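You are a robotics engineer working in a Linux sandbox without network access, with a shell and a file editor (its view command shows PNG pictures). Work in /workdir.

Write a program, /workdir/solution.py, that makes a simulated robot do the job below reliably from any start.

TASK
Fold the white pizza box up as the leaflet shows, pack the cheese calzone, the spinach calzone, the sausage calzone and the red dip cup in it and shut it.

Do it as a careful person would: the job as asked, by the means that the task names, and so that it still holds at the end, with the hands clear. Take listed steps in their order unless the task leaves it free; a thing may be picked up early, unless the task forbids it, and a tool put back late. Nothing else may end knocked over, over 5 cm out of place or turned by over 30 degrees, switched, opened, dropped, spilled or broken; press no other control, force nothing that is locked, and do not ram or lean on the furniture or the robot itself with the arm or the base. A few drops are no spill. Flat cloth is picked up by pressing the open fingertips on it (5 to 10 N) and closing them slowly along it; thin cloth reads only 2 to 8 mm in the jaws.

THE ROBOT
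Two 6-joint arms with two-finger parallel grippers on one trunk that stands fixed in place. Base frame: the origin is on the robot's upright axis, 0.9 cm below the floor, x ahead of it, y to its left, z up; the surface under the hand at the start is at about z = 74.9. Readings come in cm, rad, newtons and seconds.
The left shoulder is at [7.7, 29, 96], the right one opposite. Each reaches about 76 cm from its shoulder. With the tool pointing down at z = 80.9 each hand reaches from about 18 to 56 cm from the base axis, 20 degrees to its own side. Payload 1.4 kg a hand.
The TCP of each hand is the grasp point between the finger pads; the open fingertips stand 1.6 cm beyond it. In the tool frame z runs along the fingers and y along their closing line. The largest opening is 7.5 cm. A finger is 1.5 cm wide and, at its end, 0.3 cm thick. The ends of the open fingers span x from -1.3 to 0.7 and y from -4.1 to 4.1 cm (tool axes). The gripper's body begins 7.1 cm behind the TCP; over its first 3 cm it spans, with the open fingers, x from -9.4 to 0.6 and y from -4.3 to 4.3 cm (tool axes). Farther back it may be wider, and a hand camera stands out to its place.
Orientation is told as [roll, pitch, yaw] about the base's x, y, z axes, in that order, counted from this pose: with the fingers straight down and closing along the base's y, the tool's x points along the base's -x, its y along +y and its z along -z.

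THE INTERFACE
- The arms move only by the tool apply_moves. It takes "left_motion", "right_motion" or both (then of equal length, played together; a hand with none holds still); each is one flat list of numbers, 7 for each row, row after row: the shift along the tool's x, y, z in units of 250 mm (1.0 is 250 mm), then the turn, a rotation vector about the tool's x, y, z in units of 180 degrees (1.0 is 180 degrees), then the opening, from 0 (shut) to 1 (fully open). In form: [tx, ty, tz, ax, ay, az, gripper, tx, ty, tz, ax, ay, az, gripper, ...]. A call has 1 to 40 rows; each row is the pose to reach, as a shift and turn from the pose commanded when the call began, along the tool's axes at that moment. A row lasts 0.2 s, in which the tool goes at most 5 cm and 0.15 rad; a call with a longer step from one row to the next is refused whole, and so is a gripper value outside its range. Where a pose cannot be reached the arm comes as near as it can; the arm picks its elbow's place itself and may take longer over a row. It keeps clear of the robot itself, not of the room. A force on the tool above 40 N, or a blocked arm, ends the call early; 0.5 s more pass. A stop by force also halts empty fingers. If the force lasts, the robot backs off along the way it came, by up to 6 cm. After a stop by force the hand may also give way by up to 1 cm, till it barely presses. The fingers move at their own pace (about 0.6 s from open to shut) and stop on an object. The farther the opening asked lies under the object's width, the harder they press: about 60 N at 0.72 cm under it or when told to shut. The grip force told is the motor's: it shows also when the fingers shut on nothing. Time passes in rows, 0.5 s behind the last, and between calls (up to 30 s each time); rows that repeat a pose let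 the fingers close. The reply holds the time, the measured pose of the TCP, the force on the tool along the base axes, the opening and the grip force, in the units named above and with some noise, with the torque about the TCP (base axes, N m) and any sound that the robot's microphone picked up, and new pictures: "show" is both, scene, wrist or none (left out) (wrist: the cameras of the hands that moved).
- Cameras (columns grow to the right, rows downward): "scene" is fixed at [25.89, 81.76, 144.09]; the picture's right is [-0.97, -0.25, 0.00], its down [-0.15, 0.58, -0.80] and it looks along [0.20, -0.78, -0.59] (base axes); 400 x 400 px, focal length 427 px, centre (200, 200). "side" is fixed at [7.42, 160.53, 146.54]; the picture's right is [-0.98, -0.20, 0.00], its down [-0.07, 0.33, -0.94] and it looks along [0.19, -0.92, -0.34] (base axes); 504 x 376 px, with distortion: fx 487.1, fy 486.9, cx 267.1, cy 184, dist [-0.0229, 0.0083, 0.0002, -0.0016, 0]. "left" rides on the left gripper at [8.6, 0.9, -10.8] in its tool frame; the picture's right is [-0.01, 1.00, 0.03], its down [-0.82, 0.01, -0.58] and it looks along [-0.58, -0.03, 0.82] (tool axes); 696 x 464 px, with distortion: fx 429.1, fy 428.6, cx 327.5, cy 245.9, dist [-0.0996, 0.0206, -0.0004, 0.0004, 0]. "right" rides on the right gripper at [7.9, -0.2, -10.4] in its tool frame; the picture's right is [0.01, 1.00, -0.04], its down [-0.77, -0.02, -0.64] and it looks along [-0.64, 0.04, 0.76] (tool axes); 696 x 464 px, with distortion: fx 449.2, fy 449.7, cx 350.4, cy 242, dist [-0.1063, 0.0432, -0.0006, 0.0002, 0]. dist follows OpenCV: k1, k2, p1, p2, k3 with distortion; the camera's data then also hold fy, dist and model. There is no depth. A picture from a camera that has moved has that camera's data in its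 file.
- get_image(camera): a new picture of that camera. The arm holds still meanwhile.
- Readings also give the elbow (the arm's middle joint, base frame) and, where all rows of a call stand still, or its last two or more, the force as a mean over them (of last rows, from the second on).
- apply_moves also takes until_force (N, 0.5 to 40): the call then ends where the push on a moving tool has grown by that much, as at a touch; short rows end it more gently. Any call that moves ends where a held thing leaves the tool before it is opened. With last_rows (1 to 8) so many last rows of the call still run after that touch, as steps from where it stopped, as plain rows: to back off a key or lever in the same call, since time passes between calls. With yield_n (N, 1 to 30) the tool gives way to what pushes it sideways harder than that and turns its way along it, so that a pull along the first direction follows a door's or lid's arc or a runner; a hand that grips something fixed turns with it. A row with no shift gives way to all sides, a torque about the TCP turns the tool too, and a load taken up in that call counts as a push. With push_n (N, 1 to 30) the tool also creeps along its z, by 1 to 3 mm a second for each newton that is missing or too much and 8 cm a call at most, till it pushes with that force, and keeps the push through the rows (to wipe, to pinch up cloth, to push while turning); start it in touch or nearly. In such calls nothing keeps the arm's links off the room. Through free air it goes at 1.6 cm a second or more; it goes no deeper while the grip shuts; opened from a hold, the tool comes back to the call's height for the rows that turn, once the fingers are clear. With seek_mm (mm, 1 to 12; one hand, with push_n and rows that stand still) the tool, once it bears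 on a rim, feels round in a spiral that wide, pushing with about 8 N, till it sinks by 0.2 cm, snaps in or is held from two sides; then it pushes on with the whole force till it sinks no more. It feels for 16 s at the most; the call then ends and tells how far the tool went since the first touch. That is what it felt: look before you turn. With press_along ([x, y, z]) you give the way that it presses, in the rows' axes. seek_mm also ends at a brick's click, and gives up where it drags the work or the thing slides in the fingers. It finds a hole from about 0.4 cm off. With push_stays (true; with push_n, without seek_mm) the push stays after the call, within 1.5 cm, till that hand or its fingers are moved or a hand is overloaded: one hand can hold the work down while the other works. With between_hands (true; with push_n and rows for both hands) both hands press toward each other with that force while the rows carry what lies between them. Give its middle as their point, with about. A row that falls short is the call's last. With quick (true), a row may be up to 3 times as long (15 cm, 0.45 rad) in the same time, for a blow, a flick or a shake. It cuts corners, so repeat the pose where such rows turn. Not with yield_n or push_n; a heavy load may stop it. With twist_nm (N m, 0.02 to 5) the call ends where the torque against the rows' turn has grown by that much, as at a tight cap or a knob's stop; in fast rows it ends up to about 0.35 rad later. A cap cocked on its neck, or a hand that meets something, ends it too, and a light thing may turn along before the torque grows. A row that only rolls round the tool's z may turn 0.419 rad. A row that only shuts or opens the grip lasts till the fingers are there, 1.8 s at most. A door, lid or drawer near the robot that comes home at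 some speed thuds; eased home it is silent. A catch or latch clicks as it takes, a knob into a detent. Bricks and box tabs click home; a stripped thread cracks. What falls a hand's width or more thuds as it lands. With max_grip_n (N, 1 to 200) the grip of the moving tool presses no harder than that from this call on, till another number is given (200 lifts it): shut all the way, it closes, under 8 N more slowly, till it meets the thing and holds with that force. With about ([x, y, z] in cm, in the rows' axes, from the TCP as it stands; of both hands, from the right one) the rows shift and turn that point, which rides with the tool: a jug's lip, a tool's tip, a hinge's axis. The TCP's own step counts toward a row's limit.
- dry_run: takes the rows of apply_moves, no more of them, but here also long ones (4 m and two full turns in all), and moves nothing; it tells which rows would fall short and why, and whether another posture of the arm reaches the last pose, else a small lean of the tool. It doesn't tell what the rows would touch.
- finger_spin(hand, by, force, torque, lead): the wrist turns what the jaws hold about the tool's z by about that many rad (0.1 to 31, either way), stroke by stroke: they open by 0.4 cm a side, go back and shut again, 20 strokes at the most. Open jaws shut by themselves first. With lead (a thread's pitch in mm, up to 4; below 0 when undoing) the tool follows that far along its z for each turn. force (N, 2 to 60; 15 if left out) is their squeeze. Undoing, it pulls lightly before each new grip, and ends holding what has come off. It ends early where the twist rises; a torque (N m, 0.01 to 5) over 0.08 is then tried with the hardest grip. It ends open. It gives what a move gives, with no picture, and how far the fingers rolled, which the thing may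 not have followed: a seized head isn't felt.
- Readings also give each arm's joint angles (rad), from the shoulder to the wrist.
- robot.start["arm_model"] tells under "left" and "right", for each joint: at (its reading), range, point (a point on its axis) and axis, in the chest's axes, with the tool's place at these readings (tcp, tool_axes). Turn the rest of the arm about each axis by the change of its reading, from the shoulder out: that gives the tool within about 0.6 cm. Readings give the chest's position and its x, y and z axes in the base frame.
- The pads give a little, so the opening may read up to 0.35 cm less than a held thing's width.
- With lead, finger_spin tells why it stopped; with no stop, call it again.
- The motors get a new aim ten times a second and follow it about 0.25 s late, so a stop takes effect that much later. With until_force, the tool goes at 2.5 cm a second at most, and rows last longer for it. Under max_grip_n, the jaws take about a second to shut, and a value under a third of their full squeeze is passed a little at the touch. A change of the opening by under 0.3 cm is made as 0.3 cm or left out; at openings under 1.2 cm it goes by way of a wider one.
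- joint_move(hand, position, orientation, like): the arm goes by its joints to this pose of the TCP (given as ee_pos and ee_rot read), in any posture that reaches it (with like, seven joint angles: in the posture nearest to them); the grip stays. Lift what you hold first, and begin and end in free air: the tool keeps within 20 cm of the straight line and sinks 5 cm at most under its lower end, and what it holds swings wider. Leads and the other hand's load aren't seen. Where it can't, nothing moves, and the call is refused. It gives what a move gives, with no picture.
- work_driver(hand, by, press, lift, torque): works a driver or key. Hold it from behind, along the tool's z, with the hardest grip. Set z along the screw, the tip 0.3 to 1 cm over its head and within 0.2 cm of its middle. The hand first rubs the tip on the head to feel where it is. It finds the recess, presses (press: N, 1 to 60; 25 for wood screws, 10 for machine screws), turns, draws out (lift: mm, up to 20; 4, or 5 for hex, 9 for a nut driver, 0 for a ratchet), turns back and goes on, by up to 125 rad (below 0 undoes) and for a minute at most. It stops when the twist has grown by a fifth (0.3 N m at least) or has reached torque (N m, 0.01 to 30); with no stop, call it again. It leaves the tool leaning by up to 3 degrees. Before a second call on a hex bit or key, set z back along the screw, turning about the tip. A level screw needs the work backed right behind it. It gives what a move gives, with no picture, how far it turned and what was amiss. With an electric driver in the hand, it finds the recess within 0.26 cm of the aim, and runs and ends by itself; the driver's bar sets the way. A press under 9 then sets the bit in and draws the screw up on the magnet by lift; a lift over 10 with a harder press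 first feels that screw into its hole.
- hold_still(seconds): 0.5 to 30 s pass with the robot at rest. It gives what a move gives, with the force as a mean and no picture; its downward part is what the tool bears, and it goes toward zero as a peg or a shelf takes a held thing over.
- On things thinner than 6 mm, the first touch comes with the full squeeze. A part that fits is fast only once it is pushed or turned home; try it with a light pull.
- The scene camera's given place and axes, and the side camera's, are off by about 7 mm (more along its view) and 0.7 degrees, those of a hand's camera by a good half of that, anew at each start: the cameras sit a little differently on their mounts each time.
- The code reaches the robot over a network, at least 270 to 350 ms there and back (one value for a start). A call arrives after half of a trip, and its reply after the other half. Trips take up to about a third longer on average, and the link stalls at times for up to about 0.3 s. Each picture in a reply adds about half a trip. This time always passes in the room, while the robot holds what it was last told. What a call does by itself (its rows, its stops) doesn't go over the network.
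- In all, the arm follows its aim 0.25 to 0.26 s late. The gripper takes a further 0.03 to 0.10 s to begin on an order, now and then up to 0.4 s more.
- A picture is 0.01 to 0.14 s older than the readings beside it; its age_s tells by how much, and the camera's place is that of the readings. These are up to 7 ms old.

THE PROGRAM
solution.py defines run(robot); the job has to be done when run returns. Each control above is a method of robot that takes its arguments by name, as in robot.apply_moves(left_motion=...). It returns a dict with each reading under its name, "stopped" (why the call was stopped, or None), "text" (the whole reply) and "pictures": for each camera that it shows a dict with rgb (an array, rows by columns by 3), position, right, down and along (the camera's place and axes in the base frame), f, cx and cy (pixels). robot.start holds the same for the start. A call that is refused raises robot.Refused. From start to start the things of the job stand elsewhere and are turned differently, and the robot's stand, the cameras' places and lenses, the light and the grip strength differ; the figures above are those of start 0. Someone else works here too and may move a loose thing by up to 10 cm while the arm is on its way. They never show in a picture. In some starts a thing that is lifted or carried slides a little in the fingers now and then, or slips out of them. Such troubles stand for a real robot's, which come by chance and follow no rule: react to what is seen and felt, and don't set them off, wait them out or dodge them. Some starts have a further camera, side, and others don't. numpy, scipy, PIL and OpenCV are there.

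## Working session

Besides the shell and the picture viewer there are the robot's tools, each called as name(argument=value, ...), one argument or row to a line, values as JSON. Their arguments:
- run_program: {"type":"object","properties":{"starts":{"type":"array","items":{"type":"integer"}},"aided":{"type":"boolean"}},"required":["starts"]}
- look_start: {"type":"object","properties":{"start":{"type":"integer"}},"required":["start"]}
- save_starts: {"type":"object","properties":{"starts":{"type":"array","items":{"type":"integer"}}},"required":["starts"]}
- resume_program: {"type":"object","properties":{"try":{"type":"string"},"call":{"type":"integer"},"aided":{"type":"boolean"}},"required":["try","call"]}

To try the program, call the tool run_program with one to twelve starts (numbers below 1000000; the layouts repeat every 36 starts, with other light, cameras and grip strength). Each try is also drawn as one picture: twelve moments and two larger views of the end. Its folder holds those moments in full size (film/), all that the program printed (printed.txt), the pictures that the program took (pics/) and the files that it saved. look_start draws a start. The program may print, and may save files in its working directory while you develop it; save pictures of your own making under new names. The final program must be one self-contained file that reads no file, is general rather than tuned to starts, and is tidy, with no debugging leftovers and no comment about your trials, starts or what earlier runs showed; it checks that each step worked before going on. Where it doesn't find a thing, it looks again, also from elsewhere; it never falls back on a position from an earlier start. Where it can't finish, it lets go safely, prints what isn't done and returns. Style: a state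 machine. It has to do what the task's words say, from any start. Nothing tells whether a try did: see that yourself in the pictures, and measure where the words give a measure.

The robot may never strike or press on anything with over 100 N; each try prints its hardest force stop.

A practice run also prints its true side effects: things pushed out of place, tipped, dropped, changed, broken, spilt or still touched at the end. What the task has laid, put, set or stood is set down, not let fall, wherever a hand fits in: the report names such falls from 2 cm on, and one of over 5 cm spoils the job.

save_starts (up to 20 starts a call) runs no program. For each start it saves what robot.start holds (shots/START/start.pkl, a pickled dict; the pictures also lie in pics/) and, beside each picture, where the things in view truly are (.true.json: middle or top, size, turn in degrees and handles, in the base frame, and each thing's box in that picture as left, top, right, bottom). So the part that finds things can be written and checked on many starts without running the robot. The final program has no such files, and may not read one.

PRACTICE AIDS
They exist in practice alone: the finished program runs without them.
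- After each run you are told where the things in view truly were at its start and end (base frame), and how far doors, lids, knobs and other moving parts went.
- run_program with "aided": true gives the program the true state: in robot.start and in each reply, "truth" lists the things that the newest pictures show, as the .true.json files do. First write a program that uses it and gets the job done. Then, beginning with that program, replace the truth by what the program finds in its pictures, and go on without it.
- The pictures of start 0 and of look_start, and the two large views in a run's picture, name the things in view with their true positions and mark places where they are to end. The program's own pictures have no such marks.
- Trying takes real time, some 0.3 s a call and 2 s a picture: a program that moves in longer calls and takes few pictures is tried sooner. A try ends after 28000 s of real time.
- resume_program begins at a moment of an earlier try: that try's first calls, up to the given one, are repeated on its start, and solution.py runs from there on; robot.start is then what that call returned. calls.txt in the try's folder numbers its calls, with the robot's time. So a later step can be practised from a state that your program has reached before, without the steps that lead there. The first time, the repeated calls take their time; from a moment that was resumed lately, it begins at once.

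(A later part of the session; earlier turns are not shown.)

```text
truly, at the end (base frame, cm): white pizza box middle [43.3, 15.8, 75.0], turned 179.0 degrees; cheese calzone middle [38.9, 22.7, 76.2], turned 179.0 degrees; white pizza box inside top [43.3, 15.7, 75.2], turned 179.0 degrees; spinach calzone middle [48.6, 11.5, 76.2], turned -95.0 degrees; sausage calzone middle [46.3, 20.2, 76.2], turned 7.0 degrees; red dip cup middle [37.3, 8.9, 76.5], turned -46.0 degrees; white pizza box right front ear middle [36.2, 26.3, 77.7], turned to 89.6 degrees (shut 90.0, open 0.0); white pizza box wall top middle [43.5, 26.2, 80.4], turned to 81.5 degrees (shut 90.0, open 0.0); white pizza box front wall middle [43.5, 26.5, 77.7], turned to 89.5 degrees (shut 90.0, open 0.0); white pizza box inner wall middle [43.4, 25.8, 77.8], turned to 97.6 degrees (shut 90.0, open 0.0); white pizza box lid flap middle [43.4, 25.5, 77.5], turned to 88.1 degrees (shut 90.0, open 0.0); white pizza box right side middle [33.1, 16.0, 77.7], turned to 89.5 degrees (shut 90.0, open 0.0); white pizza box right lid wing middle [33.5, 15.8, 77.9], turned to 88.8 degrees (shut 90.0, open 0.0); white pizza box left front ear middle [50.7, 26.0, 77.7], turned to 89.6 degrees (shut 90.0, open 0.0); white pizza box lid middle [43.2, 15.3, 80.0], turned to 92.1 degrees (shut 90.0, open 0.0); filling hopper middle [59.4, -62.2, 78.1], turned 94.0 degrees
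truly, parts that move: white pizza box right lid wing turns from 90 (shut) to 0 (open) degrees: 0 at the start, 0 to 166.6 on the way, 88.8 at the end; white pizza box lid turns from 90 (shut) to 0 (open) degrees: 0 at the start, -3.5 to 92.1 on the way, 92.1 at the end; white pizza box right back ear turns from 90 (shut) to 0 (open) degrees: 0 at the start, -18.1 to 164 on the way, 89.6 at the end; white pizza box back wall turns from 90 (shut) to 0 (open) degrees: -0 at the start, -0.5 to 90.5 on the way, 89.8 at the end; white pizza box lid flap turns from 90 (shut) to 0 (open) degrees: 0 at the start, 0 to 124.7 on the way, 88.1 at the end; white pizza box right side turns from 90 (shut) to 0 (open) degrees: 0 at the start, 0 to 142.9 on the way, 89.5 at the end; white pizza box left lid wing turns from 90 (shut) to 0 (open) degrees: 0 at the start, 0 to 172 on the way, 99.2 at the end; white pizza box front wall turns from 90 (shut) to 0 (open) degrees: -0 at the start, -13.3 to 91.2 on the way, 89.5 at the end
[649] END CHECK faults 2 cpu 175

start 438: the program ran to its end; ended at 2591 s after 812 calls; force stops 0; side effects: none; picture: runs/098_start438/film.png
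truly, at the start (base frame, cm): white pizza box middle [43.3, -10.7, 73.7], turned 155.0 degrees; cheese calzone middle [39.5, 21.7, 74.5], turned 51.0 degrees; white pizza box inside top [43.2, -10.9, 73.8], turned 155.0 degrees; spinach calzone middle [45.3, -64.2, 74.5], turned 74.0 degrees; sausage calzone middle [55.2, 15.6, 74.5], turned -79.0 degrees; red dip cup middle [25.7, -58.2, 74.8], turned 47.0 degrees; white pizza box right side middle [31.6, -5.4, 73.7], turned to 0.0 degrees (shut 90.0, open 0.0); white pizza box right front ear middle [37.1, 6.7, 73.7], turned to -0.0 degrees (shut 90.0, open 0.0); white pizza box lid middle [32.4, -34.5, 73.7], turned to 0.0 degrees (shut 90.0, open 0.0); white pizza box right back ear middle [26.1, -17.4, 73.7], turned to 0.0 degrees (shut 90.0, open 0.0); white pizza box back wall middle [37.7, -22.8, 73.7], turned to -0.0 degrees (shut 90.0, open 0.0); white pizza box front wall middle [48.8, 1.4, 73.7], turned to -0.0 degrees (shut 90.0, open 0.0); white pizza box right lid wing middle [21.5, -29.9, 73.7], turned to 0.0 degrees (shut 90.0, open 0.0); white pizza box left lid wing middle [43.0, -39.7, 73.7], turned to 0.0 degrees (shut 90.0, open 0.0); white pizza box wall top middle [50.1, 4.1, 73.7], turned to -0.0 degrees (shut 90.0, open 0.0); white pizza box lid flap middle [27.3, -45.7, 73.7], turned to 0.0 degrees (shut 90.0, open 0.0)
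truly, at the end (base frame, cm): white pizza box middle [37.1, 7.5, 73.7], turned 177.0 degrees; cheese calzone middle [44.2, 7.7, 74.8], turned 90.0 degrees; white pizza box inside top [37.1, 7.3, 73.8], turned 177.0 degrees; spinach calzone middle [39.4, 13.1, 74.8], turned 178.0 degrees; sausage calzone middle [31.5, 11.5, 74.8], turned -108.0 degrees; red dip cup middle [29.7, 4.6, 75.1], turned 83.0 degrees; white pizza box right front ear middle [30.4, 18.2, 76.4], turned to 89.9 degrees (shut 90.0, open 0.0); white pizza box wall top middle [37.7, 17.8, 79.0], turned to 79.7 degrees (shut 90.0, open 0.0); white pizza box front wall middle [37.7, 18.1, 76.3], turned to 89.6 degrees (shut 90.0, open 0.0); white pizza box inner wall middle [37.7, 17.4, 76.5], turned to 99.4 degrees (shut 90.0, open 0.0); white pizza box lid flap middle [36.2, -8.7, 97.2], turned to 54.8 degrees (shut 90.0, open 0.0); white pizza box lid middle [36.2, -9.2, 85.7], turned to 62.6 degrees (shut 90.0, open 0.0); white pizza box left front ear middle [45.0, 17.4, 76.4], turned to 89.6 degrees (shut 90.0, open 0.0); white pizza box right lid wing middle [26.9, -6.7, 86.3], turned to 99.1 degrees (shut 90.0, open 0.0); white pizza box right side middle [26.9, 8.1, 76.3], turned to 88.6 degrees (shut 90.0, open 0.0); white pizza box left lid wing middle [45.8, -7.7, 86.3], turned to 94.6 degrees (shut 90.0, open 0.0)
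truly, parts that move: white pizza box right side turns from 90 (shut) to 0 (open) degrees: 0 at the start, 0 to 145.7 on the way, 88.6 at the end; white pizza box right front ear turns from 90 (shut) to 0 (open) degrees: -0 at the start, -25.9 to 153.3 on the way, 89.9 at the end; white pizza box lid turns from 90 (shut) to 0 (open) degrees: 0 at the start, -3.8 to 115.5 on the way, 62.6 at the end; white pizza box right back ear turns from 90 (shut) to 0 (open) degrees: 0 at the start, -25.8 to 168.9 on the way, 88.5 at the end; white pizza box back wall turns from 90 (shut) to 0 (open) degrees: -0 at the start, -0.4 to 48.7 on the way, 20.9 at the end; white pizza box front wall turns from 90 (shut) to 0 (open) degrees: -0 at the start, -9.4 to 91.3 on the way, 89.6 at the end; white pizza box right lid wing turns from 90 (shut) to 0 (open) degrees: 0 at the start, 0 to 172 on the way, 99.1 at the end; white pizza box left lid wing turns from 90 (shut) to 0 (open) degrees: 0 at the start, 0 to 165.7 on the way, 94.6 at the end
Not done: shut the lid, check the shut box. Last trouble: the box has moved.
[812] END SHUT faults 7 cpu 356

start 439: the program ran to its end; ended at 1899 s after 610 calls; force stops 0; side effects: none; picture: runs/098_start439/film.png
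truly, at the start (base frame, cm): white pizza box middle [44.5, 5.7, 73.8], turned 165.0 degrees; cheese calzone middle [34.0, 35.0, 74.7], turned 25.0 degrees; white pizza box inside top [44.4, 5.5, 74.0], turned 165.0 degrees; spinach calzone middle [49.7, 50.0, 74.7], turned -79.0 degrees; sausage calzone middle [58.2, -32.2, 74.7], turned 52.0 degrees; red dip cup middle [56.1, -42.5, 75.0], turned 37.0 degrees; white pizza box right front ear middle [35.6, 21.9, 73.8], turned to -0.0 degrees (shut 90.0, open 0.0); white pizza box right side middle [32.1, 9.1, 73.8], turned to 0.0 degrees (shut 90.0, open 0.0); white pizza box front wall middle [48.0, 18.6, 73.8], turned to -0.0 degrees (shut 90.0, open 0.0); white pizza box wall top middle [48.8, 21.4, 73.8], turned to -0.0 degrees (shut 90.0, open 0.0); white pizza box inner wall middle [49.6, 24.3, 73.8], turned to 0.0 degrees (shut 90.0, open 0.0); white pizza box lid flap middle [34.2, -31.4, 73.8], turned to 0.0 degrees (shut 90.0, open 0.0); white pizza box right back ear middle [28.6, -3.7, 73.8], turned to 0.0 degrees (shut 90.0, open 0.0); white pizza box back wall middle [40.9, -7.1, 73.8], turned to -0.0 degrees (shut 90.0, open 0.0); white pizza box left front ear middle [60.3, 15.1, 73.8], turned to -0.0 degrees (shut 90.0, open 0.0); white pizza box left side middle [56.8, 2.3, 73.8], turned to 0.0 degrees (shut 90.0, open 0.0)
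truly, at the end (base frame, cm): white pizza box middle [43.6, 13.2, 73.8], turned 176.0 degrees; cheese calzone middle [39.5, 7.7, 75.0], turned -3.0 degrees; white pizza box inside top [43.6, 13.1, 74.0], turned 176.0 degrees; spinach calzone middle [46.4, 18.2, 75.0], turned 177.0 degrees; sausage calzone middle [48.4, 9.2, 75.0], turned 85.0 degrees; red dip cup middle [38.2, 18.7, 75.3], turned -175.0 degrees; white pizza box right front ear middle [37.0, 24.0, 76.5], turned to 89.6 degrees (shut 90.0, open 0.0); white pizza box wall top middle [44.2, 23.6, 79.2], turned to 80.5 degrees (shut 90.0, open 0.0); white pizza box front wall middle [44.2, 23.9, 76.5], turned to 89.5 degrees (shut 90.0, open 0.0); white pizza box inner wall middle [44.2, 23.2, 76.6], turned to 98.6 degrees (shut 90.0, open 0.0); white pizza box lid flap middle [44.2, 22.8, 76.2], turned to 88.5 degrees (shut 90.0, open 0.0); white pizza box right side middle [33.4, 13.9, 76.5], turned to 89.4 degrees (shut 90.0, open 0.0); white pizza box right lid wing middle [33.8, 13.7, 76.7], turned to 88.8 degrees (shut 90.0, open 0.0); white pizza box left front ear middle [51.5, 23.1, 76.5], turned to 89.6 degrees (shut 90.0, open 0.0); white pizza box lid middle [43.5, 12.8, 78.8], turned to 91.8 degrees (shut 90.0, open 0.0)
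truly, parts that move: white pizza box right front ear turns from 90 (shut) to 0 (open) degrees: -0 at the start, -69.2 to 151.7 on the way, 89.6 at the end; white pizza box right side turns from 90 (shut) to 0 (open) degrees: 0 at the start, 0 to 158.2 on the way, 89.4 at the end; white pizza box front wall turns from 90 (shut) to 0 (open) degrees: -0 at the start, -0.1 to 91.7 on the way, 89.5 at the end; white pizza box wall top turns from 90 (shut) to 0 (open) degrees: -0 at the start, -0.4 to 80.8 on the way, 80.5 at the end; white pizza box inner wall turns from 90 (shut) to 0 (open) degrees: 0 at the start, -0.1 to 124.4 on the way, 98.6 at the end; white pizza box lid flap turns from 90 (shut) to 0 (open) degrees: 0 at the start, 0 to 125.2 on the way, 88.5 at the end; white pizza box right back ear turns from 90 (shut) to 0 (open) degrees: 0 at the start, -69.2 to 171 on the way, 89.7 at the end; white pizza box back wall turns from 90 (shut) to 0 (open) degrees: -0 at the start, -0.5 to 90.1 on the way, 90.1 at the end
[610] END CHECK faults 0 cpu 182

start 440: the program ran to its end; ended at 2106 s after 661 calls; force stops 0; side effects: none; picture: runs/098_start440/film.png
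truly, at the start (base frame, cm): white pizza box middle [29.1, 5.8, 75.0], turned 176.0 degrees; cheese calzone middle [23.6, 37.2, 75.8], turned 95.0 degrees; white pizza box inside top [29.1, 5.6, 75.1], turned 176.0 degrees; spinach calzone middle [40.3, -55.7, 75.8], turned 40.0 degrees; sausage calzone middle [60.9, 15.9, 75.8], turned -48.0 degrees; red dip cup middle [15.9, -52.3, 76.1], turned -179.0 degrees; white pizza box front wall middle [30.0, 19.1, 75.0], turned to -0.0 degrees (shut 90.0, open 0.0); white pizza box left side middle [41.9, 4.9, 75.0], turned to 0.0 degrees (shut 90.0, open 0.0); white pizza box wall top middle [30.2, 22.1, 75.0], turned to -0.0 degrees (shut 90.0, open 0.0); white pizza box left front ear middle [42.8, 18.1, 75.0], turned to -0.0 degrees (shut 90.0, open 0.0); white pizza box right side middle [16.3, 6.7, 75.0], turned to 0.0 degrees (shut 90.0, open 0.0); white pizza box inner wall middle [30.4, 25.0, 75.0], turned to 0.0 degrees (shut 90.0, open 0.0); white pizza box back wall middle [28.2, -7.5, 75.0], turned to -0.0 degrees (shut 90.0, open 0.0); white pizza box right front ear middle [17.3, 19.9, 75.0], turned to -0.0 degrees (shut 90.0, open 0.0); white pizza box left back ear middle [41.0, -8.3, 75.0], turned to 0.0 degrees (shut 90.0, open 0.0); filling hopper middle [37.1, -79.7, 78.1], turned 82.0 degrees
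truly, at the end (base frame, cm): white pizza box middle [40.3, 14.6, 75.0], turned 177.0 degrees; cheese calzone middle [43.1, 19.8, 76.1], turned 178.0 degrees; white pizza box inside top [40.3, 14.4, 75.1], turned 177.0 degrees; spinach calzone middle [45.7, 9.8, 76.1], turned 85.0 degrees; sausage calzone middle [35.3, 18.2, 76.1], turned -92.0 degrees; red dip cup middle [34.6, 7.8, 76.4], turned -91.0 degrees; white pizza box right front ear middle [33.6, 25.3, 77.6], turned to 89.6 degrees (shut 90.0, open 0.0); white pizza box wall top middle [40.8, 25.0, 80.3], turned to 79.8 degrees (shut 90.0, open 0.0); white pizza box front wall middle [40.8, 25.3, 77.6], turned to 89.6 degrees (shut 90.0, open 0.0); white pizza box inner wall middle [40.8, 24.6, 77.8], turned to 99.3 degrees (shut 90.0, open 0.0); white pizza box lid flap middle [40.8, 24.2, 77.4], turned to 88.4 degrees (shut 90.0, open 0.0); white pizza box left front ear middle [48.1, 24.6, 77.6], turned to 89.6 degrees (shut 90.0, open 0.0); white pizza box right side middle [30.2, 15.1, 77.6], turned to 89.4 degrees (shut 90.0, open 0.0); white pizza box right lid wing middle [30.6, 14.9, 77.8], turned to 89.6 degrees (shut 90.0, open 0.0); white pizza box lid middle [40.3, 14.1, 79.9], turned to 91.8 degrees (shut 90.0, open 0.0); filling hopper middle [37.1, -79.7, 78.1], turned 82.0 degrees
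truly, parts that move: white pizza box front wall turns from 90 (shut) to 0 (open) degrees: -0 at the start, -12.4 to 91 on the way, 89.6 at the end; white pizza box left side turns from 90 (shut) to 0 (open) degrees: 0 at the start, 0 to 138.8 on the way, 89.4 at the end; white pizza box wall top turns from 90 (shut) to 0 (open) degrees: -0 at the start, -2.3 to 80.1 on the way, 79.8 at the end; white pizza box left front ear turns from 90 (shut) to 0 (open) degrees: -0 at the start, -8.7 to 152.8 on the way, 89.6 at the end; white pizza box right side turns from 90 (shut) to 0 (open) degrees: 0 at the start, 0 to 144.3 on the way, 89.4 at the end; white pizza box inner wall turns from 90 (shut) to 0 (open) degrees: 0 at the start, -0.1 to 124.7 on the way, 99.3 at the end; white pizza box back wall turns from 90 (shut) to 0 (open) degrees: -0 at the start, -0.5 to 90.5 on the way, 90 at the end; white pizza box right front ear turns from 90 (shut) to 0 (open) degrees: -0 at the start, -22.2 to 158.1 on the way, 89.6 at the end
[661] END CHECK faults 0 cpu 202

start 441: the program ran to its end; ended at 1905 s after 625 calls; force stops 0; side effects: none; picture: runs/098_start441/film.png
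truly, at the start (base frame, cm): white pizza box middle [47.8, 8.8, 75.0], turned 174.0 degrees; cheese calzone middle [28.6, 37.2, 75.9], turned 103.0 degrees; white pizza box inside top [47.8, 8.7, 75.2], turned 174.0 degrees; spinach calzone middle [31.0, 51.5, 75.9], turned -177.0 degrees; sausage calzone middle [48.7, -47.2, 75.9], turned -160.0 degrees; red dip cup middle [33.2, -33.5, 76.2], turned 53.0 degrees; white pizza box right lid wing middle [33.5, -16.4, 75.0], turned to 0.0 degrees (shut 90.0, open 0.0); white pizza box right back ear middle [33.8, -3.1, 75.0], turned to 0.0 degrees (shut 90.0, open 0.0); white pizza box right side middle [35.0, 10.1, 75.0], turned to 0.0 degrees (shut 90.0, open 0.0); white pizza box lid middle [45.3, -17.2, 75.0], turned to 0.0 degrees (shut 90.0, open 0.0); white pizza box right front ear middle [36.3, 23.3, 75.0], turned to -0.0 degrees (shut 90.0, open 0.0); white pizza box back wall middle [46.5, -4.4, 75.0], turned to -0.0 degrees (shut 90.0, open 0.0); white pizza box lid flap middle [44.1, -29.5, 75.0], turned to 0.0 degrees (shut 90.0, open 0.0); white pizza box front wall middle [49.1, 22.1, 75.0], turned to -0.0 degrees (shut 90.0, open 0.0); white pizza box wall top middle [49.4, 25.1, 75.0], turned to -0.0 degrees (shut 90.0, open 0.0); white pizza box inner wall middle [49.6, 28.0, 75.0], turned to 0.0 degrees (shut 90.0, open 0.0)
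truly, at the end (base frame, cm): white pizza box middle [43.5, 15.5, 75.0], turned 179.0 degrees; cheese calzone middle [49.0, 12.6, 76.2], turned 88.0 degrees; white pizza box inside top [43.5, 15.3, 75.2], turned 179.0 degrees; spinach calzone middle [46.2, 20.4, 76.2], turned 178.0 degrees; sausage calzone middle [38.4, 18.7, 76.2], turned -91.0 degrees; red dip cup middle [38.1, 9.3, 76.5], turned 145.0 degrees; white pizza box right front ear middle [36.5, 26.0, 77.7], turned to 89.6 degrees (shut 90.0, open 0.0); white pizza box wall top middle [43.8, 25.9, 80.4], turned to 80.8 degrees (shut 90.0, open 0.0); white pizza box front wall middle [43.8, 26.2, 77.7], turned to 89.5 degrees (shut 90.0, open 0.0); white pizza box inner wall middle [43.7, 25.5, 77.8], turned to 98.3 degrees (shut 90.0, open 0.0); white pizza box lid flap middle [43.7, 25.1, 77.5], turned to 88.3 degrees (shut 90.0, open 0.0); filling hopper middle [51.4, -59.4, 78.1], turned 64.0 degrees; white pizza box right side middle [33.3, 15.8, 77.7], turned to 89.4 degrees (shut 90.0, open 0.0); white pizza box right lid wing middle [33.8, 15.6, 77.9], turned to 89.8 degrees (shut 90.0, open 0.0); white pizza box left front ear middle [51.0, 25.7, 77.7], turned to 89.6 degrees (shut 90.0, open 0.0); white pizza box lid middle [43.5, 15.0, 80.0], turned to 92.0 degrees (shut 90.0, open 0.0)
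truly, parts that move: white pizza box right lid wing turns from 90 (shut) to 0 (open) degrees: 0 at the start, 0 to 163.9 on the way, 89.8 at the end; white pizza box right back ear turns from 90 (shut) to 0 (open) degrees: 0 at the start, -25.5 to 168.5 on the way, 89.6 at the end; white pizza box right side turns from 90 (shut) to 0 (open) degrees: 0 at the start, 0 to 145.6 on the way, 89.4 at the end; white pizza box lid turns from 90 (shut) to 0 (open) degrees: 0 at the start, -3.5 to 92 on the way, 92 at the end; white pizza box right front ear turns from 90 (shut) to 0 (open) degrees: -0 at the start, -25.5 to 154.9 on the way, 89.6 at the end; white pizza box back wall turns from 90 (shut) to 0 (open) degrees: -0 at the start, -0.4 to 90.5 on the way, 89.9 at the end; white pizza box lid flap turns from 90 (shut) to 0 (open) degrees: 0 at the start, 0 to 122.1 on the way, 88.3 at the end; white pizza box front wall turns from 90 (shut) to 0 (open) degrees: -0 at the start, -11.9 to 92 on the way, 89.5 at the end
[625] END CHECK faults 0 cpu 175

start 442: the program ran to its end; ended at 1947 s after 610 calls; force stops 0; side effects: none; picture: runs/098_start442/film.png
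truly, at the start (base frame, cm): white pizza box middle [42.3, 16.0, 74.4], turned 144.0 degrees; cheese calzone middle [41.8, 49.5, 75.3], turned 107.0 degrees; white pizza box inside top [42.2, 15.8, 74.6], turned 144.0 degrees; spinach calzone middle [42.8, -36.3, 75.3], turned -169.0 degrees; sausage calzone middle [74.8, 34.9, 75.3], turned -80.0 degrees; red dip cup middle [58.1, -22.7, 75.6], turned -137.0 degrees; white pizza box right side middle [32.0, 23.5, 74.4], turned to 0.0 degrees (shut 90.0, open 0.0); white pizza box right back ear middle [24.2, 12.8, 74.4], turned to 0.0 degrees (shut 90.0, open 0.0); white pizza box right front ear middle [39.8, 34.2, 74.4], turned to -0.0 degrees (shut 90.0, open 0.0); filling hopper middle [34.2, -64.0, 77.5], turned 76.0 degrees; yellow finger guard middle [41.0, -65.6, 77.4], turned 76.0 degrees; white pizza box back wall middle [34.5, 5.2, 74.4], turned to -0.0 degrees (shut 90.0, open 0.0); white pizza box front wall middle [50.2, 26.7, 74.4], turned to -0.0 degrees (shut 90.0, open 0.0); yellow finger guard middle [44.9, -66.6, 77.4], turned 76.0 degrees; white pizza box wall top middle [51.9, 29.2, 74.4], turned to -0.0 degrees (shut 90.0, open 0.0); slotted block middle [43.0, -66.1, 75.2], turned 76.0 degrees
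truly, at the end (base frame, cm): white pizza box middle [43.0, 14.8, 74.4], turned 178.0 degrees; cheese calzone middle [39.2, 9.0, 75.6], turned -1.0 degrees; white pizza box inside top [43.0, 14.6, 74.6], turned 178.0 degrees; spinach calzone middle [46.1, 19.6, 75.6], turned -1.0 degrees; sausage calzone middle [48.2, 11.0, 75.6], turned 89.0 degrees; red dip cup middle [38.0, 19.9, 75.9], turned -110.0 degrees; white pizza box right front ear middle [36.1, 25.4, 77.1], turned to 89.6 degrees (shut 90.0, open 0.0); filling hopper middle [34.2, -64.0, 77.5], turned 76.0 degrees; white pizza box wall top middle [43.4, 25.1, 79.8], turned to 80.3 degrees (shut 90.0, open 0.0); white pizza box front wall middle [43.4, 25.5, 77.1], turned to 89.5 degrees (shut 90.0, open 0.0); white pizza box inner wall middle [43.4, 24.8, 77.2], turned to 98.8 degrees (shut 90.0, open 0.0); yellow finger guard middle [41.0, -65.6, 77.4], turned 76.0 degrees; white pizza box lid flap middle [43.3, 24.4, 76.9], turned to 88.3 degrees (shut 90.0, open 0.0); yellow finger guard middle [44.9, -66.6, 77.4], turned 76.0 degrees; slotted block middle [43.0, -66.1, 75.2], turned 76.0 degrees; white pizza box right side middle [32.8, 15.1, 77.1], turned to 89.4 degrees (shut 90.0, open 0.0)
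truly, parts that move: white pizza box right side turns from 90 (shut) to 0 (open) degrees: 0 at the start, 0 to 143.8 on the way, 89.4 at the end; white pizza box right back ear turns from 90 (shut) to 0 (open) degrees: 0 at the start, -20.7 to 164.7 on the way, 89.6 at the end; white pizza box right front ear turns from 90 (shut) to 0 (open) degrees: -0 at the start, -20.7 to 151.8 on the way, 89.6 at the end; white pizza box back wall turns from 90 (shut) to 0 (open) degrees: -0 at the start, -0.7 to 90.5 on the way, 90 at the end; white pizza box front wall turns from 90 (shut) to 0 (open) degrees: -0 at the start, -8.8 to 91 on the way, 89.5 at the end; white pizza box wall top turns from 90 (shut) to 0 (open) degrees: -0 at the start, -0 to 80.6 on the way, 80.3 at the end; white pizza box inner wall turns from 90 (shut) to 0 (open) degrees: 0 at the start, 0 to 124.8 on the way, 98.8 at the end; white pizza box left side turns from 90 (shut) to 0 (open) degrees: 0 at the start, 0 to 140.8 on the way, 88.7 at the end
[610] END CHECK faults 0 cpu 170

start 424: the program ran to its end; ended at 2118 s after 665 calls; force stops 0; side effects: none; picture: runs/098_start424/film.png
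truly, at the start (base frame, cm): white pizza box middle [38.6, 10.2, 74.8], turned -160.0 degrees; cheese calzone middle [65.9, -23.8, 75.7], turned 93.0 degrees; white pizza box inside top [38.7, 10.0, 75.0], turned -160.0 degrees; spinach calzone middle [35.0, 40.5, 75.7], turned 86.0 degrees; sausage calzone middle [21.6, 43.5, 75.7], turned 126.0 degrees; red dip cup middle [39.1, -40.0, 76.0], turned 82.0 degrees; white pizza box right front ear middle [22.1, 18.3, 74.8], turned to -0.0 degrees (shut 90.0, open 0.0); white pizza box front wall middle [34.2, 22.7, 74.8], turned to -0.0 degrees (shut 90.0, open 0.0); white pizza box wall top middle [33.1, 25.5, 74.8], turned to -0.0 degrees (shut 90.0, open 0.0); white pizza box inner wall middle [32.2, 28.3, 74.8], turned to 0.0 degrees (shut 90.0, open 0.0); white pizza box right side middle [26.6, 5.9, 74.8], turned to 0.0 degrees (shut 90.0, open 0.0); white pizza box left front ear middle [46.2, 27.0, 74.8], turned to -0.0 degrees (shut 90.0, open 0.0); white pizza box right lid wing middle [36.5, -18.7, 74.8], turned to 0.0 degrees (shut 90.0, open 0.0); white pizza box left side middle [50.7, 14.5, 74.8], turned to 0.0 degrees (shut 90.0, open 0.0); white pizza box right back ear middle [31.1, -6.6, 74.8], turned to 0.0 degrees (shut 90.0, open 0.0); white pizza box back wall middle [43.1, -2.4, 74.8], turned to -0.0 degrees (shut 90.0, open 0.0)
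truly, at the end (base frame, cm): white pizza box middle [38.7, 14.7, 74.8], turned -174.0 degrees; cheese calzone middle [40.9, 20.1, 76.0], turned 6.0 degrees; white pizza box inside top [38.7, 14.5, 75.0], turned -174.0 degrees; spinach calzone middle [33.0, 17.3, 76.0], turned -84.0 degrees; sausage calzone middle [44.1, 11.7, 76.0], turned -84.0 degrees; red dip cup middle [33.7, 7.4, 76.3], turned 178.0 degrees; white pizza box wall top middle [37.7, 25.0, 80.2], turned to 81.3 degrees (shut 90.0, open 0.0); white pizza box right front ear middle [30.5, 24.2, 77.5], turned to 89.6 degrees (shut 90.0, open 0.0); white pizza box front wall middle [37.7, 25.3, 77.5], turned to 89.5 degrees (shut 90.0, open 0.0); white pizza box inner wall middle [37.7, 24.6, 77.6], turned to 97.8 degrees (shut 90.0, open 0.0); white pizza box lid flap middle [37.8, 24.1, 77.9], turned to 87.2 degrees (shut 90.0, open 0.0); white pizza box left front ear middle [44.9, 25.7, 77.5], turned to 89.6 degrees (shut 90.0, open 0.0); white pizza box right side middle [28.6, 13.7, 77.5], turned to 89.5 degrees (shut 90.0, open 0.0); white pizza box right lid wing middle [29.0, 13.4, 78.0], turned to 88.8 degrees (shut 90.0, open 0.0); white pizza box lid middle [38.8, 14.0, 80.1], turned to 92.5 degrees (shut 90.0, open 0.0); white pizza box left lid wing middle [48.1, 15.2, 78.0], turned to 99.0 degrees (shut 90.0, open 0.0)
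truly, parts that move: white pizza box right front ear turns from 90 (shut) to 0 (open) degrees: -0 at the start, -22 to 145.4 on the way, 89.6 at the end; white pizza box front wall turns from 90 (shut) to 0 (open) degrees: -0 at the start, -5.1 to 91 on the way, 89.5 at the end; white pizza box wall top turns from 90 (shut) to 0 (open) degrees: -0 at the start, -0.4 to 81.6 on the way, 81.3 at the end; white pizza box inner wall turns from 90 (shut) to 0 (open) degrees: 0 at the start, -0.1 to 124.9 on the way, 97.8 at the end; white pizza box right side turns from 90 (shut) to 0 (open) degrees: 0 at the start, 0 to 144.3 on the way, 89.5 at the end; white pizza box left front ear turns from 90 (shut) to 0 (open) degrees: -0 at the start, -10.1 to 149.5 on the way, 89.6 at the end; white pizza box right lid wing turns from 90 (shut) to 0 (open) degrees: 0 at the start, 0 to 172 on the way, 88.8 at the end; white pizza box left side turns from 90 (shut) to 0 (open) degrees: 0 at the start, 0 to 139.5 on the way, 88.8 at the end
[665] END CHECK faults 0 cpu 208
```

```bash
cd /workdir && export OMP_NUM_THREADS=1 && ./ln 098_start437 'Carry|FAULT|RECOVER|READY|MISS|Rake' 210 | tail -16; ./ln 098_start438 'Carry|FAULT|RECOVER|READY|MISS|Rake|Lid|Move' 210 | tail -42; ./ln 098_start434 'FAULT' 200
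```

```text
== 098_start437
[93] 75 Carry cup [ 42. -27.] r(340,0,0,0,0,1) v0.97 to [-11.1  60.8]146 w5.31 d[ 0.  -0.   0.2] seen [-10.8  60.4] 0.2 true [-12.   60.    1.1] 0
[482] 468 Carry cup [ 48. -42.] r(260,0,-15,0,0,35) v0.81 to [5.4 6.5]-30 w5.38 d[0.  0.1 0.2] seen [5.8 6.7] 0.3 true [5.8 7.  1.5] 0
[497] 482 Carry calzone [52. 43.] l(180,0,-10,0,0,3) v0.79 to [ 5.4 -2.6]-90 w4.9 d[-0.2 -0.   0.1] seen [ -8.9 -26.1] 0.3 true [ 4.7 -6.8  1.2] 0
[497] FAULT PACK left arm: stopped in row 17 (left hand): the held thing left the tool; the commanded pose is now the measured 
[509] RECOVER [42.1 16.4 75.1] 179 ([42.8, 16.0, 75.0], 179.0) inland 23.4 ca[ 37. -45.] ca[24. 44.] ca[38. 23.] cu[36.  9.]
[527] 509 Carry calzone [ 37. -45.] r(180,-7,-40,0,0,3) v0.35 to [-5.4  3.8]90 w4.79 d[-0.1  0.   0.2] seen [-5.8  4. ] 0.3 true [-5.4  4.4  1.2] 0
[545] 527 Carry calzone [24. 44.] l(180,7,30,0,0,14) v-0.29 to [ 0. 25.]60 w4.72 d[-0.1 -0.   0.1] seen [-0.1 25. ] 0.2 true [ 0.3 25.2  1.2] 0
[545] FAULT PACK a calzone is out of reach
[556] RECOVER [42.1 16.4 75.2] 179 ([42.8, 16.0, 75.0], 179.0) inland 23.4 ca[48. 12.] ca[42. -9.] ca[38. 23.] cu[36.  9.]
[573] 556 Carry calzone [42. -9.] l(0,7,-30,0,0,1) v-0.60 to [-3. -5.]180 w4.84 d[-0.  -0.  -0.2] seen [-2.6 -4.2] 0.3 true [-2.8 -4.3  1.2] 0
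[576] READY [42.1 16.5 75.2] 179 ([42.8, 16.0, 75.0], 179.0) inland 23.5 ca[48. 12.] ca[45. 21.] ca[38. 23.] cu[36.  9.]
== 098_start438
[78] 61 Carry calzone [55. 16.] l(0,0,-40,0,0,5) v0.24 to [ -4.8 -37.3]144 w4.68 d[-0.2 -0.   0. ] seen [ -6.1 -37. ] 0.3 true [ -5.9 -36.4   0.8] 0
[97] 78 Carry calzone [40. 21.] l(0,0,-30,0,0,28) v0.05 to [0. 3.]120 w4.91 d[ 0.1  0.  -0.1] seen [-0.5  3.1] 0.3 true [0.1 2.9 1.1] 0
[118] 97 Carry calzone [ 42. -14.] r(180,0,0,0,0,8) v0.67 to [-19.3  32. ]-96 w4.7 d[ 0.1  0.  -0. ] seen [-19.3  31.8] 0.2 true [-19.4  31.8   0.8] 0
[127] 118 Move s+ l(0,-1,0,1)  v1.00 ^86 s+=85(84) be+=-10(0) | 40.7 15.0 176 e0.2,0.2,-0
[293] 286 Move s- l(10,-1,0,1)  v0.95 ^87 s-=81(81) be-=85(84) | 41.8 16.0 177 e0.2,0.1,0
[392] 383 Move s+ l(0,-1,0,1)  v1.00 ^89 s+=89(89) be+=88(88) | 42.6 15.3 176 e0.0,0.3,-0
[494] 473 Carry cup [ 26. -59.] r(20,0,-10,0,0,31) v0.53 to [5.4 6.5]-150 w5.32 d[-0.3 -0.1 -0. ] seen [5.5 7. ] 0.4 true [5.3 7.1 1.4] 0
[515] 494 Carry calzone [ 48. -48.] r(0,-7,-40,0,0,4) v0.50 to [-5.4  3.8]-90 w4.82 d[-0.3  0.   0.1] seen [-5.5  3.6] 0.3 true [-5.2  3.6  1.1] 0
[533] 515 Carry calzone [64. 20.] l(0,0,-45,0,0,2) v0.40 to [ 5.4 -2.6]90 w4.7 d[-0.1 -0.   0. ] seen [ 4.8 -2.4] 0.3 true [ 5.  -2.2  1.1] 0
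[557] 533 Carry calzone [ 46. -65.] r(180,0,-40,0,0,1) v0.48 to [ 0. 21.]30 w4.7 d[ 0.1 -0.   0.1] seen [ 0.2 21.5] 0.2 true [ 0.3 21.5  1.1] 0
[574] 557 Carry calzone [41. -6.] l(180,0,-20,0,0,0) v0.81 to [-3. -5.]0 w4.87 d[0. 0. 0.] seen [-1.8 -5.2] 0.3 true [-1.9 -5.   1.1] 0
[577] READY [42.4 15.4 73.9] 178 ([42.6, 15.7, 73.7], 178.0) inland 11.6 ca[38. 18.] ca[48. 11.] ca[44. 20.] cu[37.  8.]
[594] 577 LiftLid lid r(1,29,1,-20,0) l(-20,1) v0.65 ^7 back=5(3) lid=-4(0) flap=62(62) w+=90(92) w-=94(95) be+=88(84) be-=85(87) | 42.3 15.4 178 e0.4,0.3,0
[619] 594 ShutLid lid r(30,-1,0,10) l(-10,1) v0.79 ^79 back=13(18) lid=35(29) flap=62(66) w+=92(92) w-=95(93) be+=89(88) be-=85(85) | 42.1 16.4 176 e0.2,0.0,0
[677] 619 ShutLid lid r(30,-1,0,11.5) l(-10,1) v0.63 ^116 back=25(41) lid=72(52) flap=55(65) w+=99(94) w-=95(100) be+=89(87) be-=97(95) | 42.7 15.8 177 e0.2,0.2,-0
[706] 677 ShutLid lid r(20,-1,-4,10) l(-10,1) v0.67 ^85 back=25(90) lid=72(74) flap=55(65) w+=99(94) w-=95(100) be+=88(87) be-=97(95) | 42.8 17.3 177 e3.0,13.0,-12
[706] FAULT SHUT the box does not look as it should
[718] FAULT RECOVER the box is not in sight
[729] FAULT RECOVER the box is not in sight
[740] FAULT RECOVER the box is not in sight
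[751] FAULT RECOVER the box is not in sight
[762] RECOVER [44.5 26.4 73.9] 166 ([45.8, 30.3, 73.7], 165.0) inland 6.7 ca[39. 29.] ca[48. 21.] ca[47. 30.] cu[37. 20.] back=25(82) lid=72(23) flap=55(65)
[762] 762 Move s+ l(20,-1,3,1)  v0.83 ^0 s+=89(89) be+=88(87) | 44.5 26.4 166 e1.3,3.9,-1
[762] FAULT SHUT left arm: no free way
[773] RECOVER [41.2 26.4 73.9] 166 ([45.8, 30.3, 73.7], 165.0) inland 7.5 ca[39. 29.] ca[48. 21.] ca[47. 30.] cu[37. 20.] back=25(69) lid=72(18) flap=55(67) w+=99(56)
[775] 773 Move s+ l(0,-1,0,1)  v0.94 ^89 s+=89(89) be+=88(87) | 41.2 26.4 166 e4.6,3.9,-1
[775] FAULT SHUT the box has moved
[786] RECOVER [45.6 29.8 73.9] 167 ([46.0, 30.2, 73.7], 167.0) inland 3.1 ca[53. 23.] ca[52. 33.] ca[49. 35.] lid=63(0) flap=55(14) w+=99(28)
[805] 797 Move s+ l(10,-1,-3,1)  v0.55 ^89 s+=89(89) be+=88(88) | 37.1 7.3 177 e-0.0,0.2,0
== 098_start434
[512] FAULT PACK left arm: stopped in row 6 (left hand): the held thing left the tool; the commanded pose is now the measured o
```

```bash
cd /workdir && export OMP_NUM_THREADS=1 && python3 tools/tq.py 40 098 | python3 -c "
import sys
for l in sys.stdin:
    w=l.split(); t=[x for x in w[2:] if x[0]=='t']; print(w[0],w[1],*t[:2],'..',*w[-4:])"
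```

```text
098_424 23 t(-8.1,6.6)[-8.8,8.3]105 t(-7.7,6.2)[-8.4,8.0]109 .. F9[-7.4,5.3]126 t(-8.7,5.1)[-7.4,4.0]126 F4[-7.4,3.7]125 t(-15.4,7.0)[-9.6,2.9]91
098_432 19 t(-8.4,6.6)[-8.4,7.7]109 t(-8.5,6.3)[-8.6,7.3]109 .. F7[-7.4,4.6]124 t(-7.9,4.4)[-7.4,4.6]124 F7[-7.3,3.5]123s0.3 t(-15.3,7.0)[-9.6,0.3]86
098_433 17 t(-7.3,6.7)[-8.0,7.6]113 t(-7.8,5.8)[-8.6,6.8]111 .. F6[-7.7,4.8]122 t(-7.3,4.4)[-7.5,4.4]123 F7[-7.6,4.1]122 t(-14.3,7.0)[-9.7,0.5]89
098_434 25 t(-8.5,6.0)[-9.3,8.2]98 t(-8.2,5.4)[-9.0,7.6]102 .. F9[-7.5,4.9]124 t(-8.6,4.6)[-7.4,3.5]125 F4[-7.4,3.4]124 t(-15.2,7.0)[-9.6,1.5]89
098_435 13 t(-7.7,6.7)[-8.4,7.5]112 t(-7.5,5.8)[-8.1,6.6]114 .. F5[-7.5,4.4]124 t(-7.6,4.7)[-7.6,4.4]124 F6[-7.5,3.8]123 t(-14.5,6.9)[-9.6,0.5]89
098_436 21 t(-8.2,6.6)[-8.8,7.8]105 t(-8.1,5.8)[-8.7,7.1]106 .. F8[-7.5,5.3]125 t(-7.7,4.7)[-7.5,4.8]125 F8[-7.4,4.1]124 t(-14.5,7.2)[-9.7,0.6]89
098_437 19 t(-8.4,6.2)[-8.6,7.3]108 t(-8.1,5.4)[-8.4,6.7]109 .. F8[-7.6,5.2]125 t(-7.8,4.5)[-7.6,5.0]124 F11[-7.6,4.9]123 t(-14.8,7.1)[-9.6,0.3]88
098_438 28 t(-6.9,6.6)[-7.6,7.8]62 t(-7.0,6.3)[-7.7,7.3]62 .. t(-8.0,5.5)[-8.5,6.6]55 F15[-8.7,6.6]54 F-0[-7.2,9.9]55 t(-14.7,6.9)[-7.1,9.9]55
098_439 9 t(-8.4,6.9)[-8.1,7.3]114 t(-8.7,5.7)[-8.5,6.3]111 .. F7[-8.5,5.9]112 t(-8.8,5.2)[-8.5,5.7]112 F7[-8.0,4.0]116 t(-15.7,7.2)[-9.6,1.7]92
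098_440 23 t(-8.0,6.1)[-8.9,7.5]103 t(-7.6,5.7)[-8.7,7.3]106 .. F8[-7.5,4.7]124 t(-8.1,4.4)[-7.5,3.3]124 F6[-7.4,3.3]124 t(-14.3,6.9)[-9.7,2.4]93
098_441 25 t(-8.0,6.2)[-9.1,8.1]101 t(-7.5,5.8)[-8.6,7.8]107 .. F8[-8.3,5.2]116 t(-8.0,4.3)[-8.3,5.2]116 F11[-7.7,4.2]122 t(-14.6,6.7)[-9.6,0.3]89
098_442 21 t(-8.2,6.2)[-8.2,7.0]114 t(-7.8,5.6)[-7.8,6.6]118 .. F10[-7.5,5.0]124 t(-7.8,4.1)[-7.7,4.9]123 F10[-7.7,4.9]123 t(-14.6,6.9)[-9.6,0.3]89
```

```bash
cd /workdir && export OMP_NUM_THREADS=1 && cat tools/lg.py | head -30; python3 tools/lg.py 098_start438 584 618 back lid 'back ear+' 'back ear-' 'wing+' 'wing-' | cut -c1-210; ls runs/098_start438/pics | awk -F_ '$1>590 && $1<680' | tr '\n' ' '; ./ln 098_start438 'Sweep w|Sweep flap|Pinch w|Pinch flap|Ear be' 170
```

```text
"""python3 tools/lg.py RUN a b [panel or thing ...]: hand in the (believed at step start) box frame, true box shift"""
import pickle,glob,sys,numpy as np,zlib
for m in 'head kin cam box solid see'.split(): exec(open(f'/workdir/dev/{m}.py').read())
TRUE=eval(open('/workdir/dev/dev.py').read().split('TRUE = ')[1].split('}')[0]+'}')
d=sorted(glob.glob(f'/workdir/runs/{sys.argv[1]}*'))[0]; L=pickle.load(open(d+'/log.pkl','rb')); tru={}; b=None
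ch={h:Chain(h,pickle.load(open('/workdir/shots/18/start.pkl','rb'))['arm_model'][h]) for h in SIDE}; er={h:Errors(ch[h]) for h in SIDE}; st=None
f=lambda v,n=1:','.join(f'{x:.{n}f}' for x in v)
for e in L:
    o=e['out']
    for t in o.get('truth',[]):
        n=t['name'].replace('white pizza box ','')
        if n=='white pizza box': b=level(*t['centre'][:2],t['yaw'],t['centre'][2]); tilt=t['tilt']
        else: tru[TRUE.get(n,n.split()[0])]=t
    if st and int(sys.argv[2])<=e['n']<=int(sys.argv[3]):
        A,E,K=pickle.loads(zlib.decompress(st))[:3]
        for h in [k[:-7] for k in e['kw'] if 'motion' in k]:
            er[h].weights=E[h]; T=inv(K['B'])@er[h].true(pose_of(o[h+'_ee_pos'],o[h+'_ee_rot']))@A[h]['offset']; M=inv(b0)@b
            print(e['n'],h[0],'<'.join(e['tag'].split('<')[:2])[:18],f(apply(T,TIP)),'F',f(K['B'][:3,:3].T@o[h+'_contact_force'],0),f"w{o[h+'_grip_width']} g{o[h+'_gripper_force']:.0f}",'box',f(M[:2,3]),f'{yaw_of(M)/DEG:.0f}',f't{tilt}'*(tilt>0),
                  *['-' if n not in tru else f"{tru[n]['now']:.0f}" if 'now' in tru[n] else f(apply(inv(b),tru[n]['centre']))+f"/{tru[n]['yaw']:.0f}/{tru[n]['tilt']}" for n in sys.argv[4:]],(o['stopped'] or '')[:70])
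    if 'state' in e: st=e['state']; b0=b
584 r line<work 9.6,29.4,1.7 F -0,-1,2 w3.44 g0 box 0.0,0.0 -0  0 -0 88 85 99 94 
585 r settle<work 9.5,29.1,1.7 F -1,1,3 w3.44 g0 box 0.0,0.0 -0  0 -0 88 85 99 94 
586 r jaws<work 9.6,29.1,1.5 F 1,1,5 w0.27 g10 box -0.1,-0.0 -0  0 -0 88 85 90 94 
587 r line<work 9.7,21.8,14.3 F 4,6,-3 w0.28 g10 box -0.1,-0.0 -0  0 7 88 85 90 94 
588 r line<work 9.5,26.4,9.2 F -4,-2,1 w0.28 g10 box -0.1,-0.0 -0  0 7 88 85 90 94 
589 r jaws<work 9.5,26.4,9.2 F 0,-0,0 w3.47 g0 box -0.1,-0.0 -0  0 7 88 85 90 94 
590 r line<rise 9.7,27.2,14.9 F 0,-0,-2 w3.47 g0 box -0.1,-0.0 -0  5 7 88 85 90 94 
591 l line<rise -0.9,0.5,7.3 F -0,0,-3 w0.0 g45 box -0.1,-0.0 -0  5 7 88 85 90 94 
592 l go<park 16.1,-28.1,21.8 F -0,1,-2 w7.45 g0 box -0.1,-0.0 -0  5 -4 88 85 90 94 
593 r go<view 0.5,30.6,22.0 F 5,-0,-2 w0.0 g46 box -0.1,-0.0 -0  5 -4 88 85 90 94 
594 r go<view -1.2,37.5,18.1 F 6,0,-1 w0.0 g46 box -0.1,-0.0 -0  5 -4 88 85 90 94 
595 r go<park 12.8,60.1,22.3 F -4,2,2 w7.49 g0 box 0.0,0.0 -0  5 -4 88 85 90 94 
596 l go<approach -0.7,0.6,7.1 F 4,-1,1 w0.0 g30 box 0.0,0.0 -0  5 -4 88 85 90 94 
597 l line<hold -0.9,0.7,3.7 F -0,-1,2 w0.0 g30 box 0.0,0.0 -0  5 -4 88 85 90 94 
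598 l line<press -0.8,0.7,0.3 F -0,-2,5 w0.0 g30 box 0.0,0.0 -0  5 -4 88 85 90 94 
599 l bear<press -0.7,0.6,0.0 F -3,-1,19 w0.0 g30 box 0.0,0.0 -0  5 -4 88 85 90 94 
600 r go<approach -0.0,41.2,7.2 F -1,2,2 w0.0 g43 box 0.0,0.0 -0  5 -4 88 85 90 94 
601 r line<get_under -0.4,41.2,2.4 F -0,1,2 w0.0 g43 box 0.0,0.0 -0  5 -4 88 85 90 94 
602 r settle<get_under -0.4,41.1,2.2 F -0,0,2 w0.0 g43 box 0.0,0.0 -0  5 -4 88 85 90 94 
603 r line<touch_down -0.1,40.9,-0.2 F 5,3,6 w0.0 g44 box 0.0,0.0 -0  5 -4 88 85 90 94 
604 r bear<touch_down -0.2,41.1,-0.2 F 2,-0,6 w0.0 g44 box 0.0,0.0 -0  5 -4 88 85 90 94 
605 r line<nudge -0.3,41.1,0.8 F -1,-0,-4 w0.0 g43 box 0.0,0.0 -0  5 -4 88 85 90 94 
606 r line<get_under -0.7,36.7,0.7 F -0,1,0 w0.0 g43 box 0.0,0.0 -0  5 -4 88 85 90 94 
607 r line<follow -0.6,8.9,16.6 F 4,4,-0 w0.0 g44 box -0.1,-1.1 4  5 79 88 89 90 94 
608 l line<rise 0.3,-2.6,8.7 F -2,1,-1 w0.0 g30 box -0.1,-1.1 4  5 79 88 89 90 94 
609 l go<work -0.8,-14.9,7.2 F 0,-0,2 w0.0 g30 box -0.1,-1.1 4  5 79 89 89 90 94 
610 l line<work -0.8,-11.8,3.9 F -4,-6,-2 w0.0 g30 box -0.2,-0.7 4  5 79 89 89 90 94 
612 r line<follow -6.2,6.7,14.0 F 2,15,12 w0.0 g43 box -2.6,-2.1 13  38 77 89 89 90 94 
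613 r line<follow -0.1,25.9,14.3 F 1,-0,3 w0.0 g43 box 0.3,-0.8 -2  38 40 89 89 92 95 
614 r line<give_way -0.6,30.7,22.8 F 0,-0,-3 w0.0 g43 box 0.3,-0.7 -2  38 35 89 89 92 95 
615 l line<rise -1.4,-11.8,11.3 F 0,-0,-2 w0.0 g30 box 0.4,-0.7 -2  38 35 89 89 92 95 
616 r go<park 13.0,60.1,22.3 F -1,-0,-2 w7.49 g0 box 0.4,-0.7 -2  13 35 89 85 92 95 
617 l go<view 13.8,-5.2,28.4 F -2,-2,0 w0.0 g30 box 0.4,-0.7 -2  13 35 89 85 92 95 
618 l go<park 16.3,-27.9,21.6 F 3,3,-3 w7.46 g0 box 0.4,-0.7 -2  13 35 89 85 92 95 
592_left.json 592_left.png 593_left.json 593_left.png 595_right.json 595_right.png 600_right.json 600_right.png 610_right.json 610_right.png 617_right.json 617_right.png 618_right.json 618_right.png 620_left.json 620_left.png 622_left.json 622_left.png 629_left.json 629_left.png 635_left.json 635_left.png 636_left.json 636_left.png 637_left.json 637_left.png 639_right.json 639_right.png 641_left.json 641_left.png 645_right.json 645_right.png 655_right.json 655_right.png 657_right.json 657_right.png 659_left.json 659_left.png 663_right.json 663_right.png 674_scene.json 674_scene.png == 098_start438
[264] 244 Ear be+ l(15,225,90) r(-6,26,30,90,180) v0.84 sw171/7 ^169 be+=89(90) s+=79(80) | 41.7 15.7 177 e0.3,0.2,-1
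[286] 264 Ear be- l(30,315,135) r(0,26,42,45,135) v0.72 sw164/7 ^162 be-=85(86) s-=70(71) | 41.8 15.8 178 e0.4,0.4,-1
[355] 339 Pinch w- r(10,-1,-4,46)  v0.81 ^46 w-=20(19) | 42.4 16.2 173 e-0.1,0.4,0
[383] 355 Sweep w- r(30,-1,0,-10) l(6,26,30,315,90) v0.55 m0.0 sw77/6 sw163/6 ^166 w-=95(95) | 42.5 15.9 173 e0.0,0.5,-0
[408] 392 Pinch w+ r(-10,1,0,36)  v0.75 ^37 w+=17(14) | 42.5 15.3 177 e0.2,0.3,-1
[435] 408 Sweep w+ r(-40,1,0,-4) l(0,22,42,315,180) v0.38 m-0.0 sw78/6 sw167/5 ^172 w+=99(99) | 42.9 14.8 178 e-0.1,0.3,-1
[449] 435 Pinch flap r(0,-1,-4,46)  v0.86 ^51 flap=23(26) | 42.6 15.0 177 e0.3,0.6,-0
[473] 449 Sweep flap r(0,-1,0,-20) l(0,18,15,315,180) v0.93 m-0.0 sw80/6 sw109/2 ^112 flap=62(63) | 42.4 15.3 178 e0.4,0.3,-1
```

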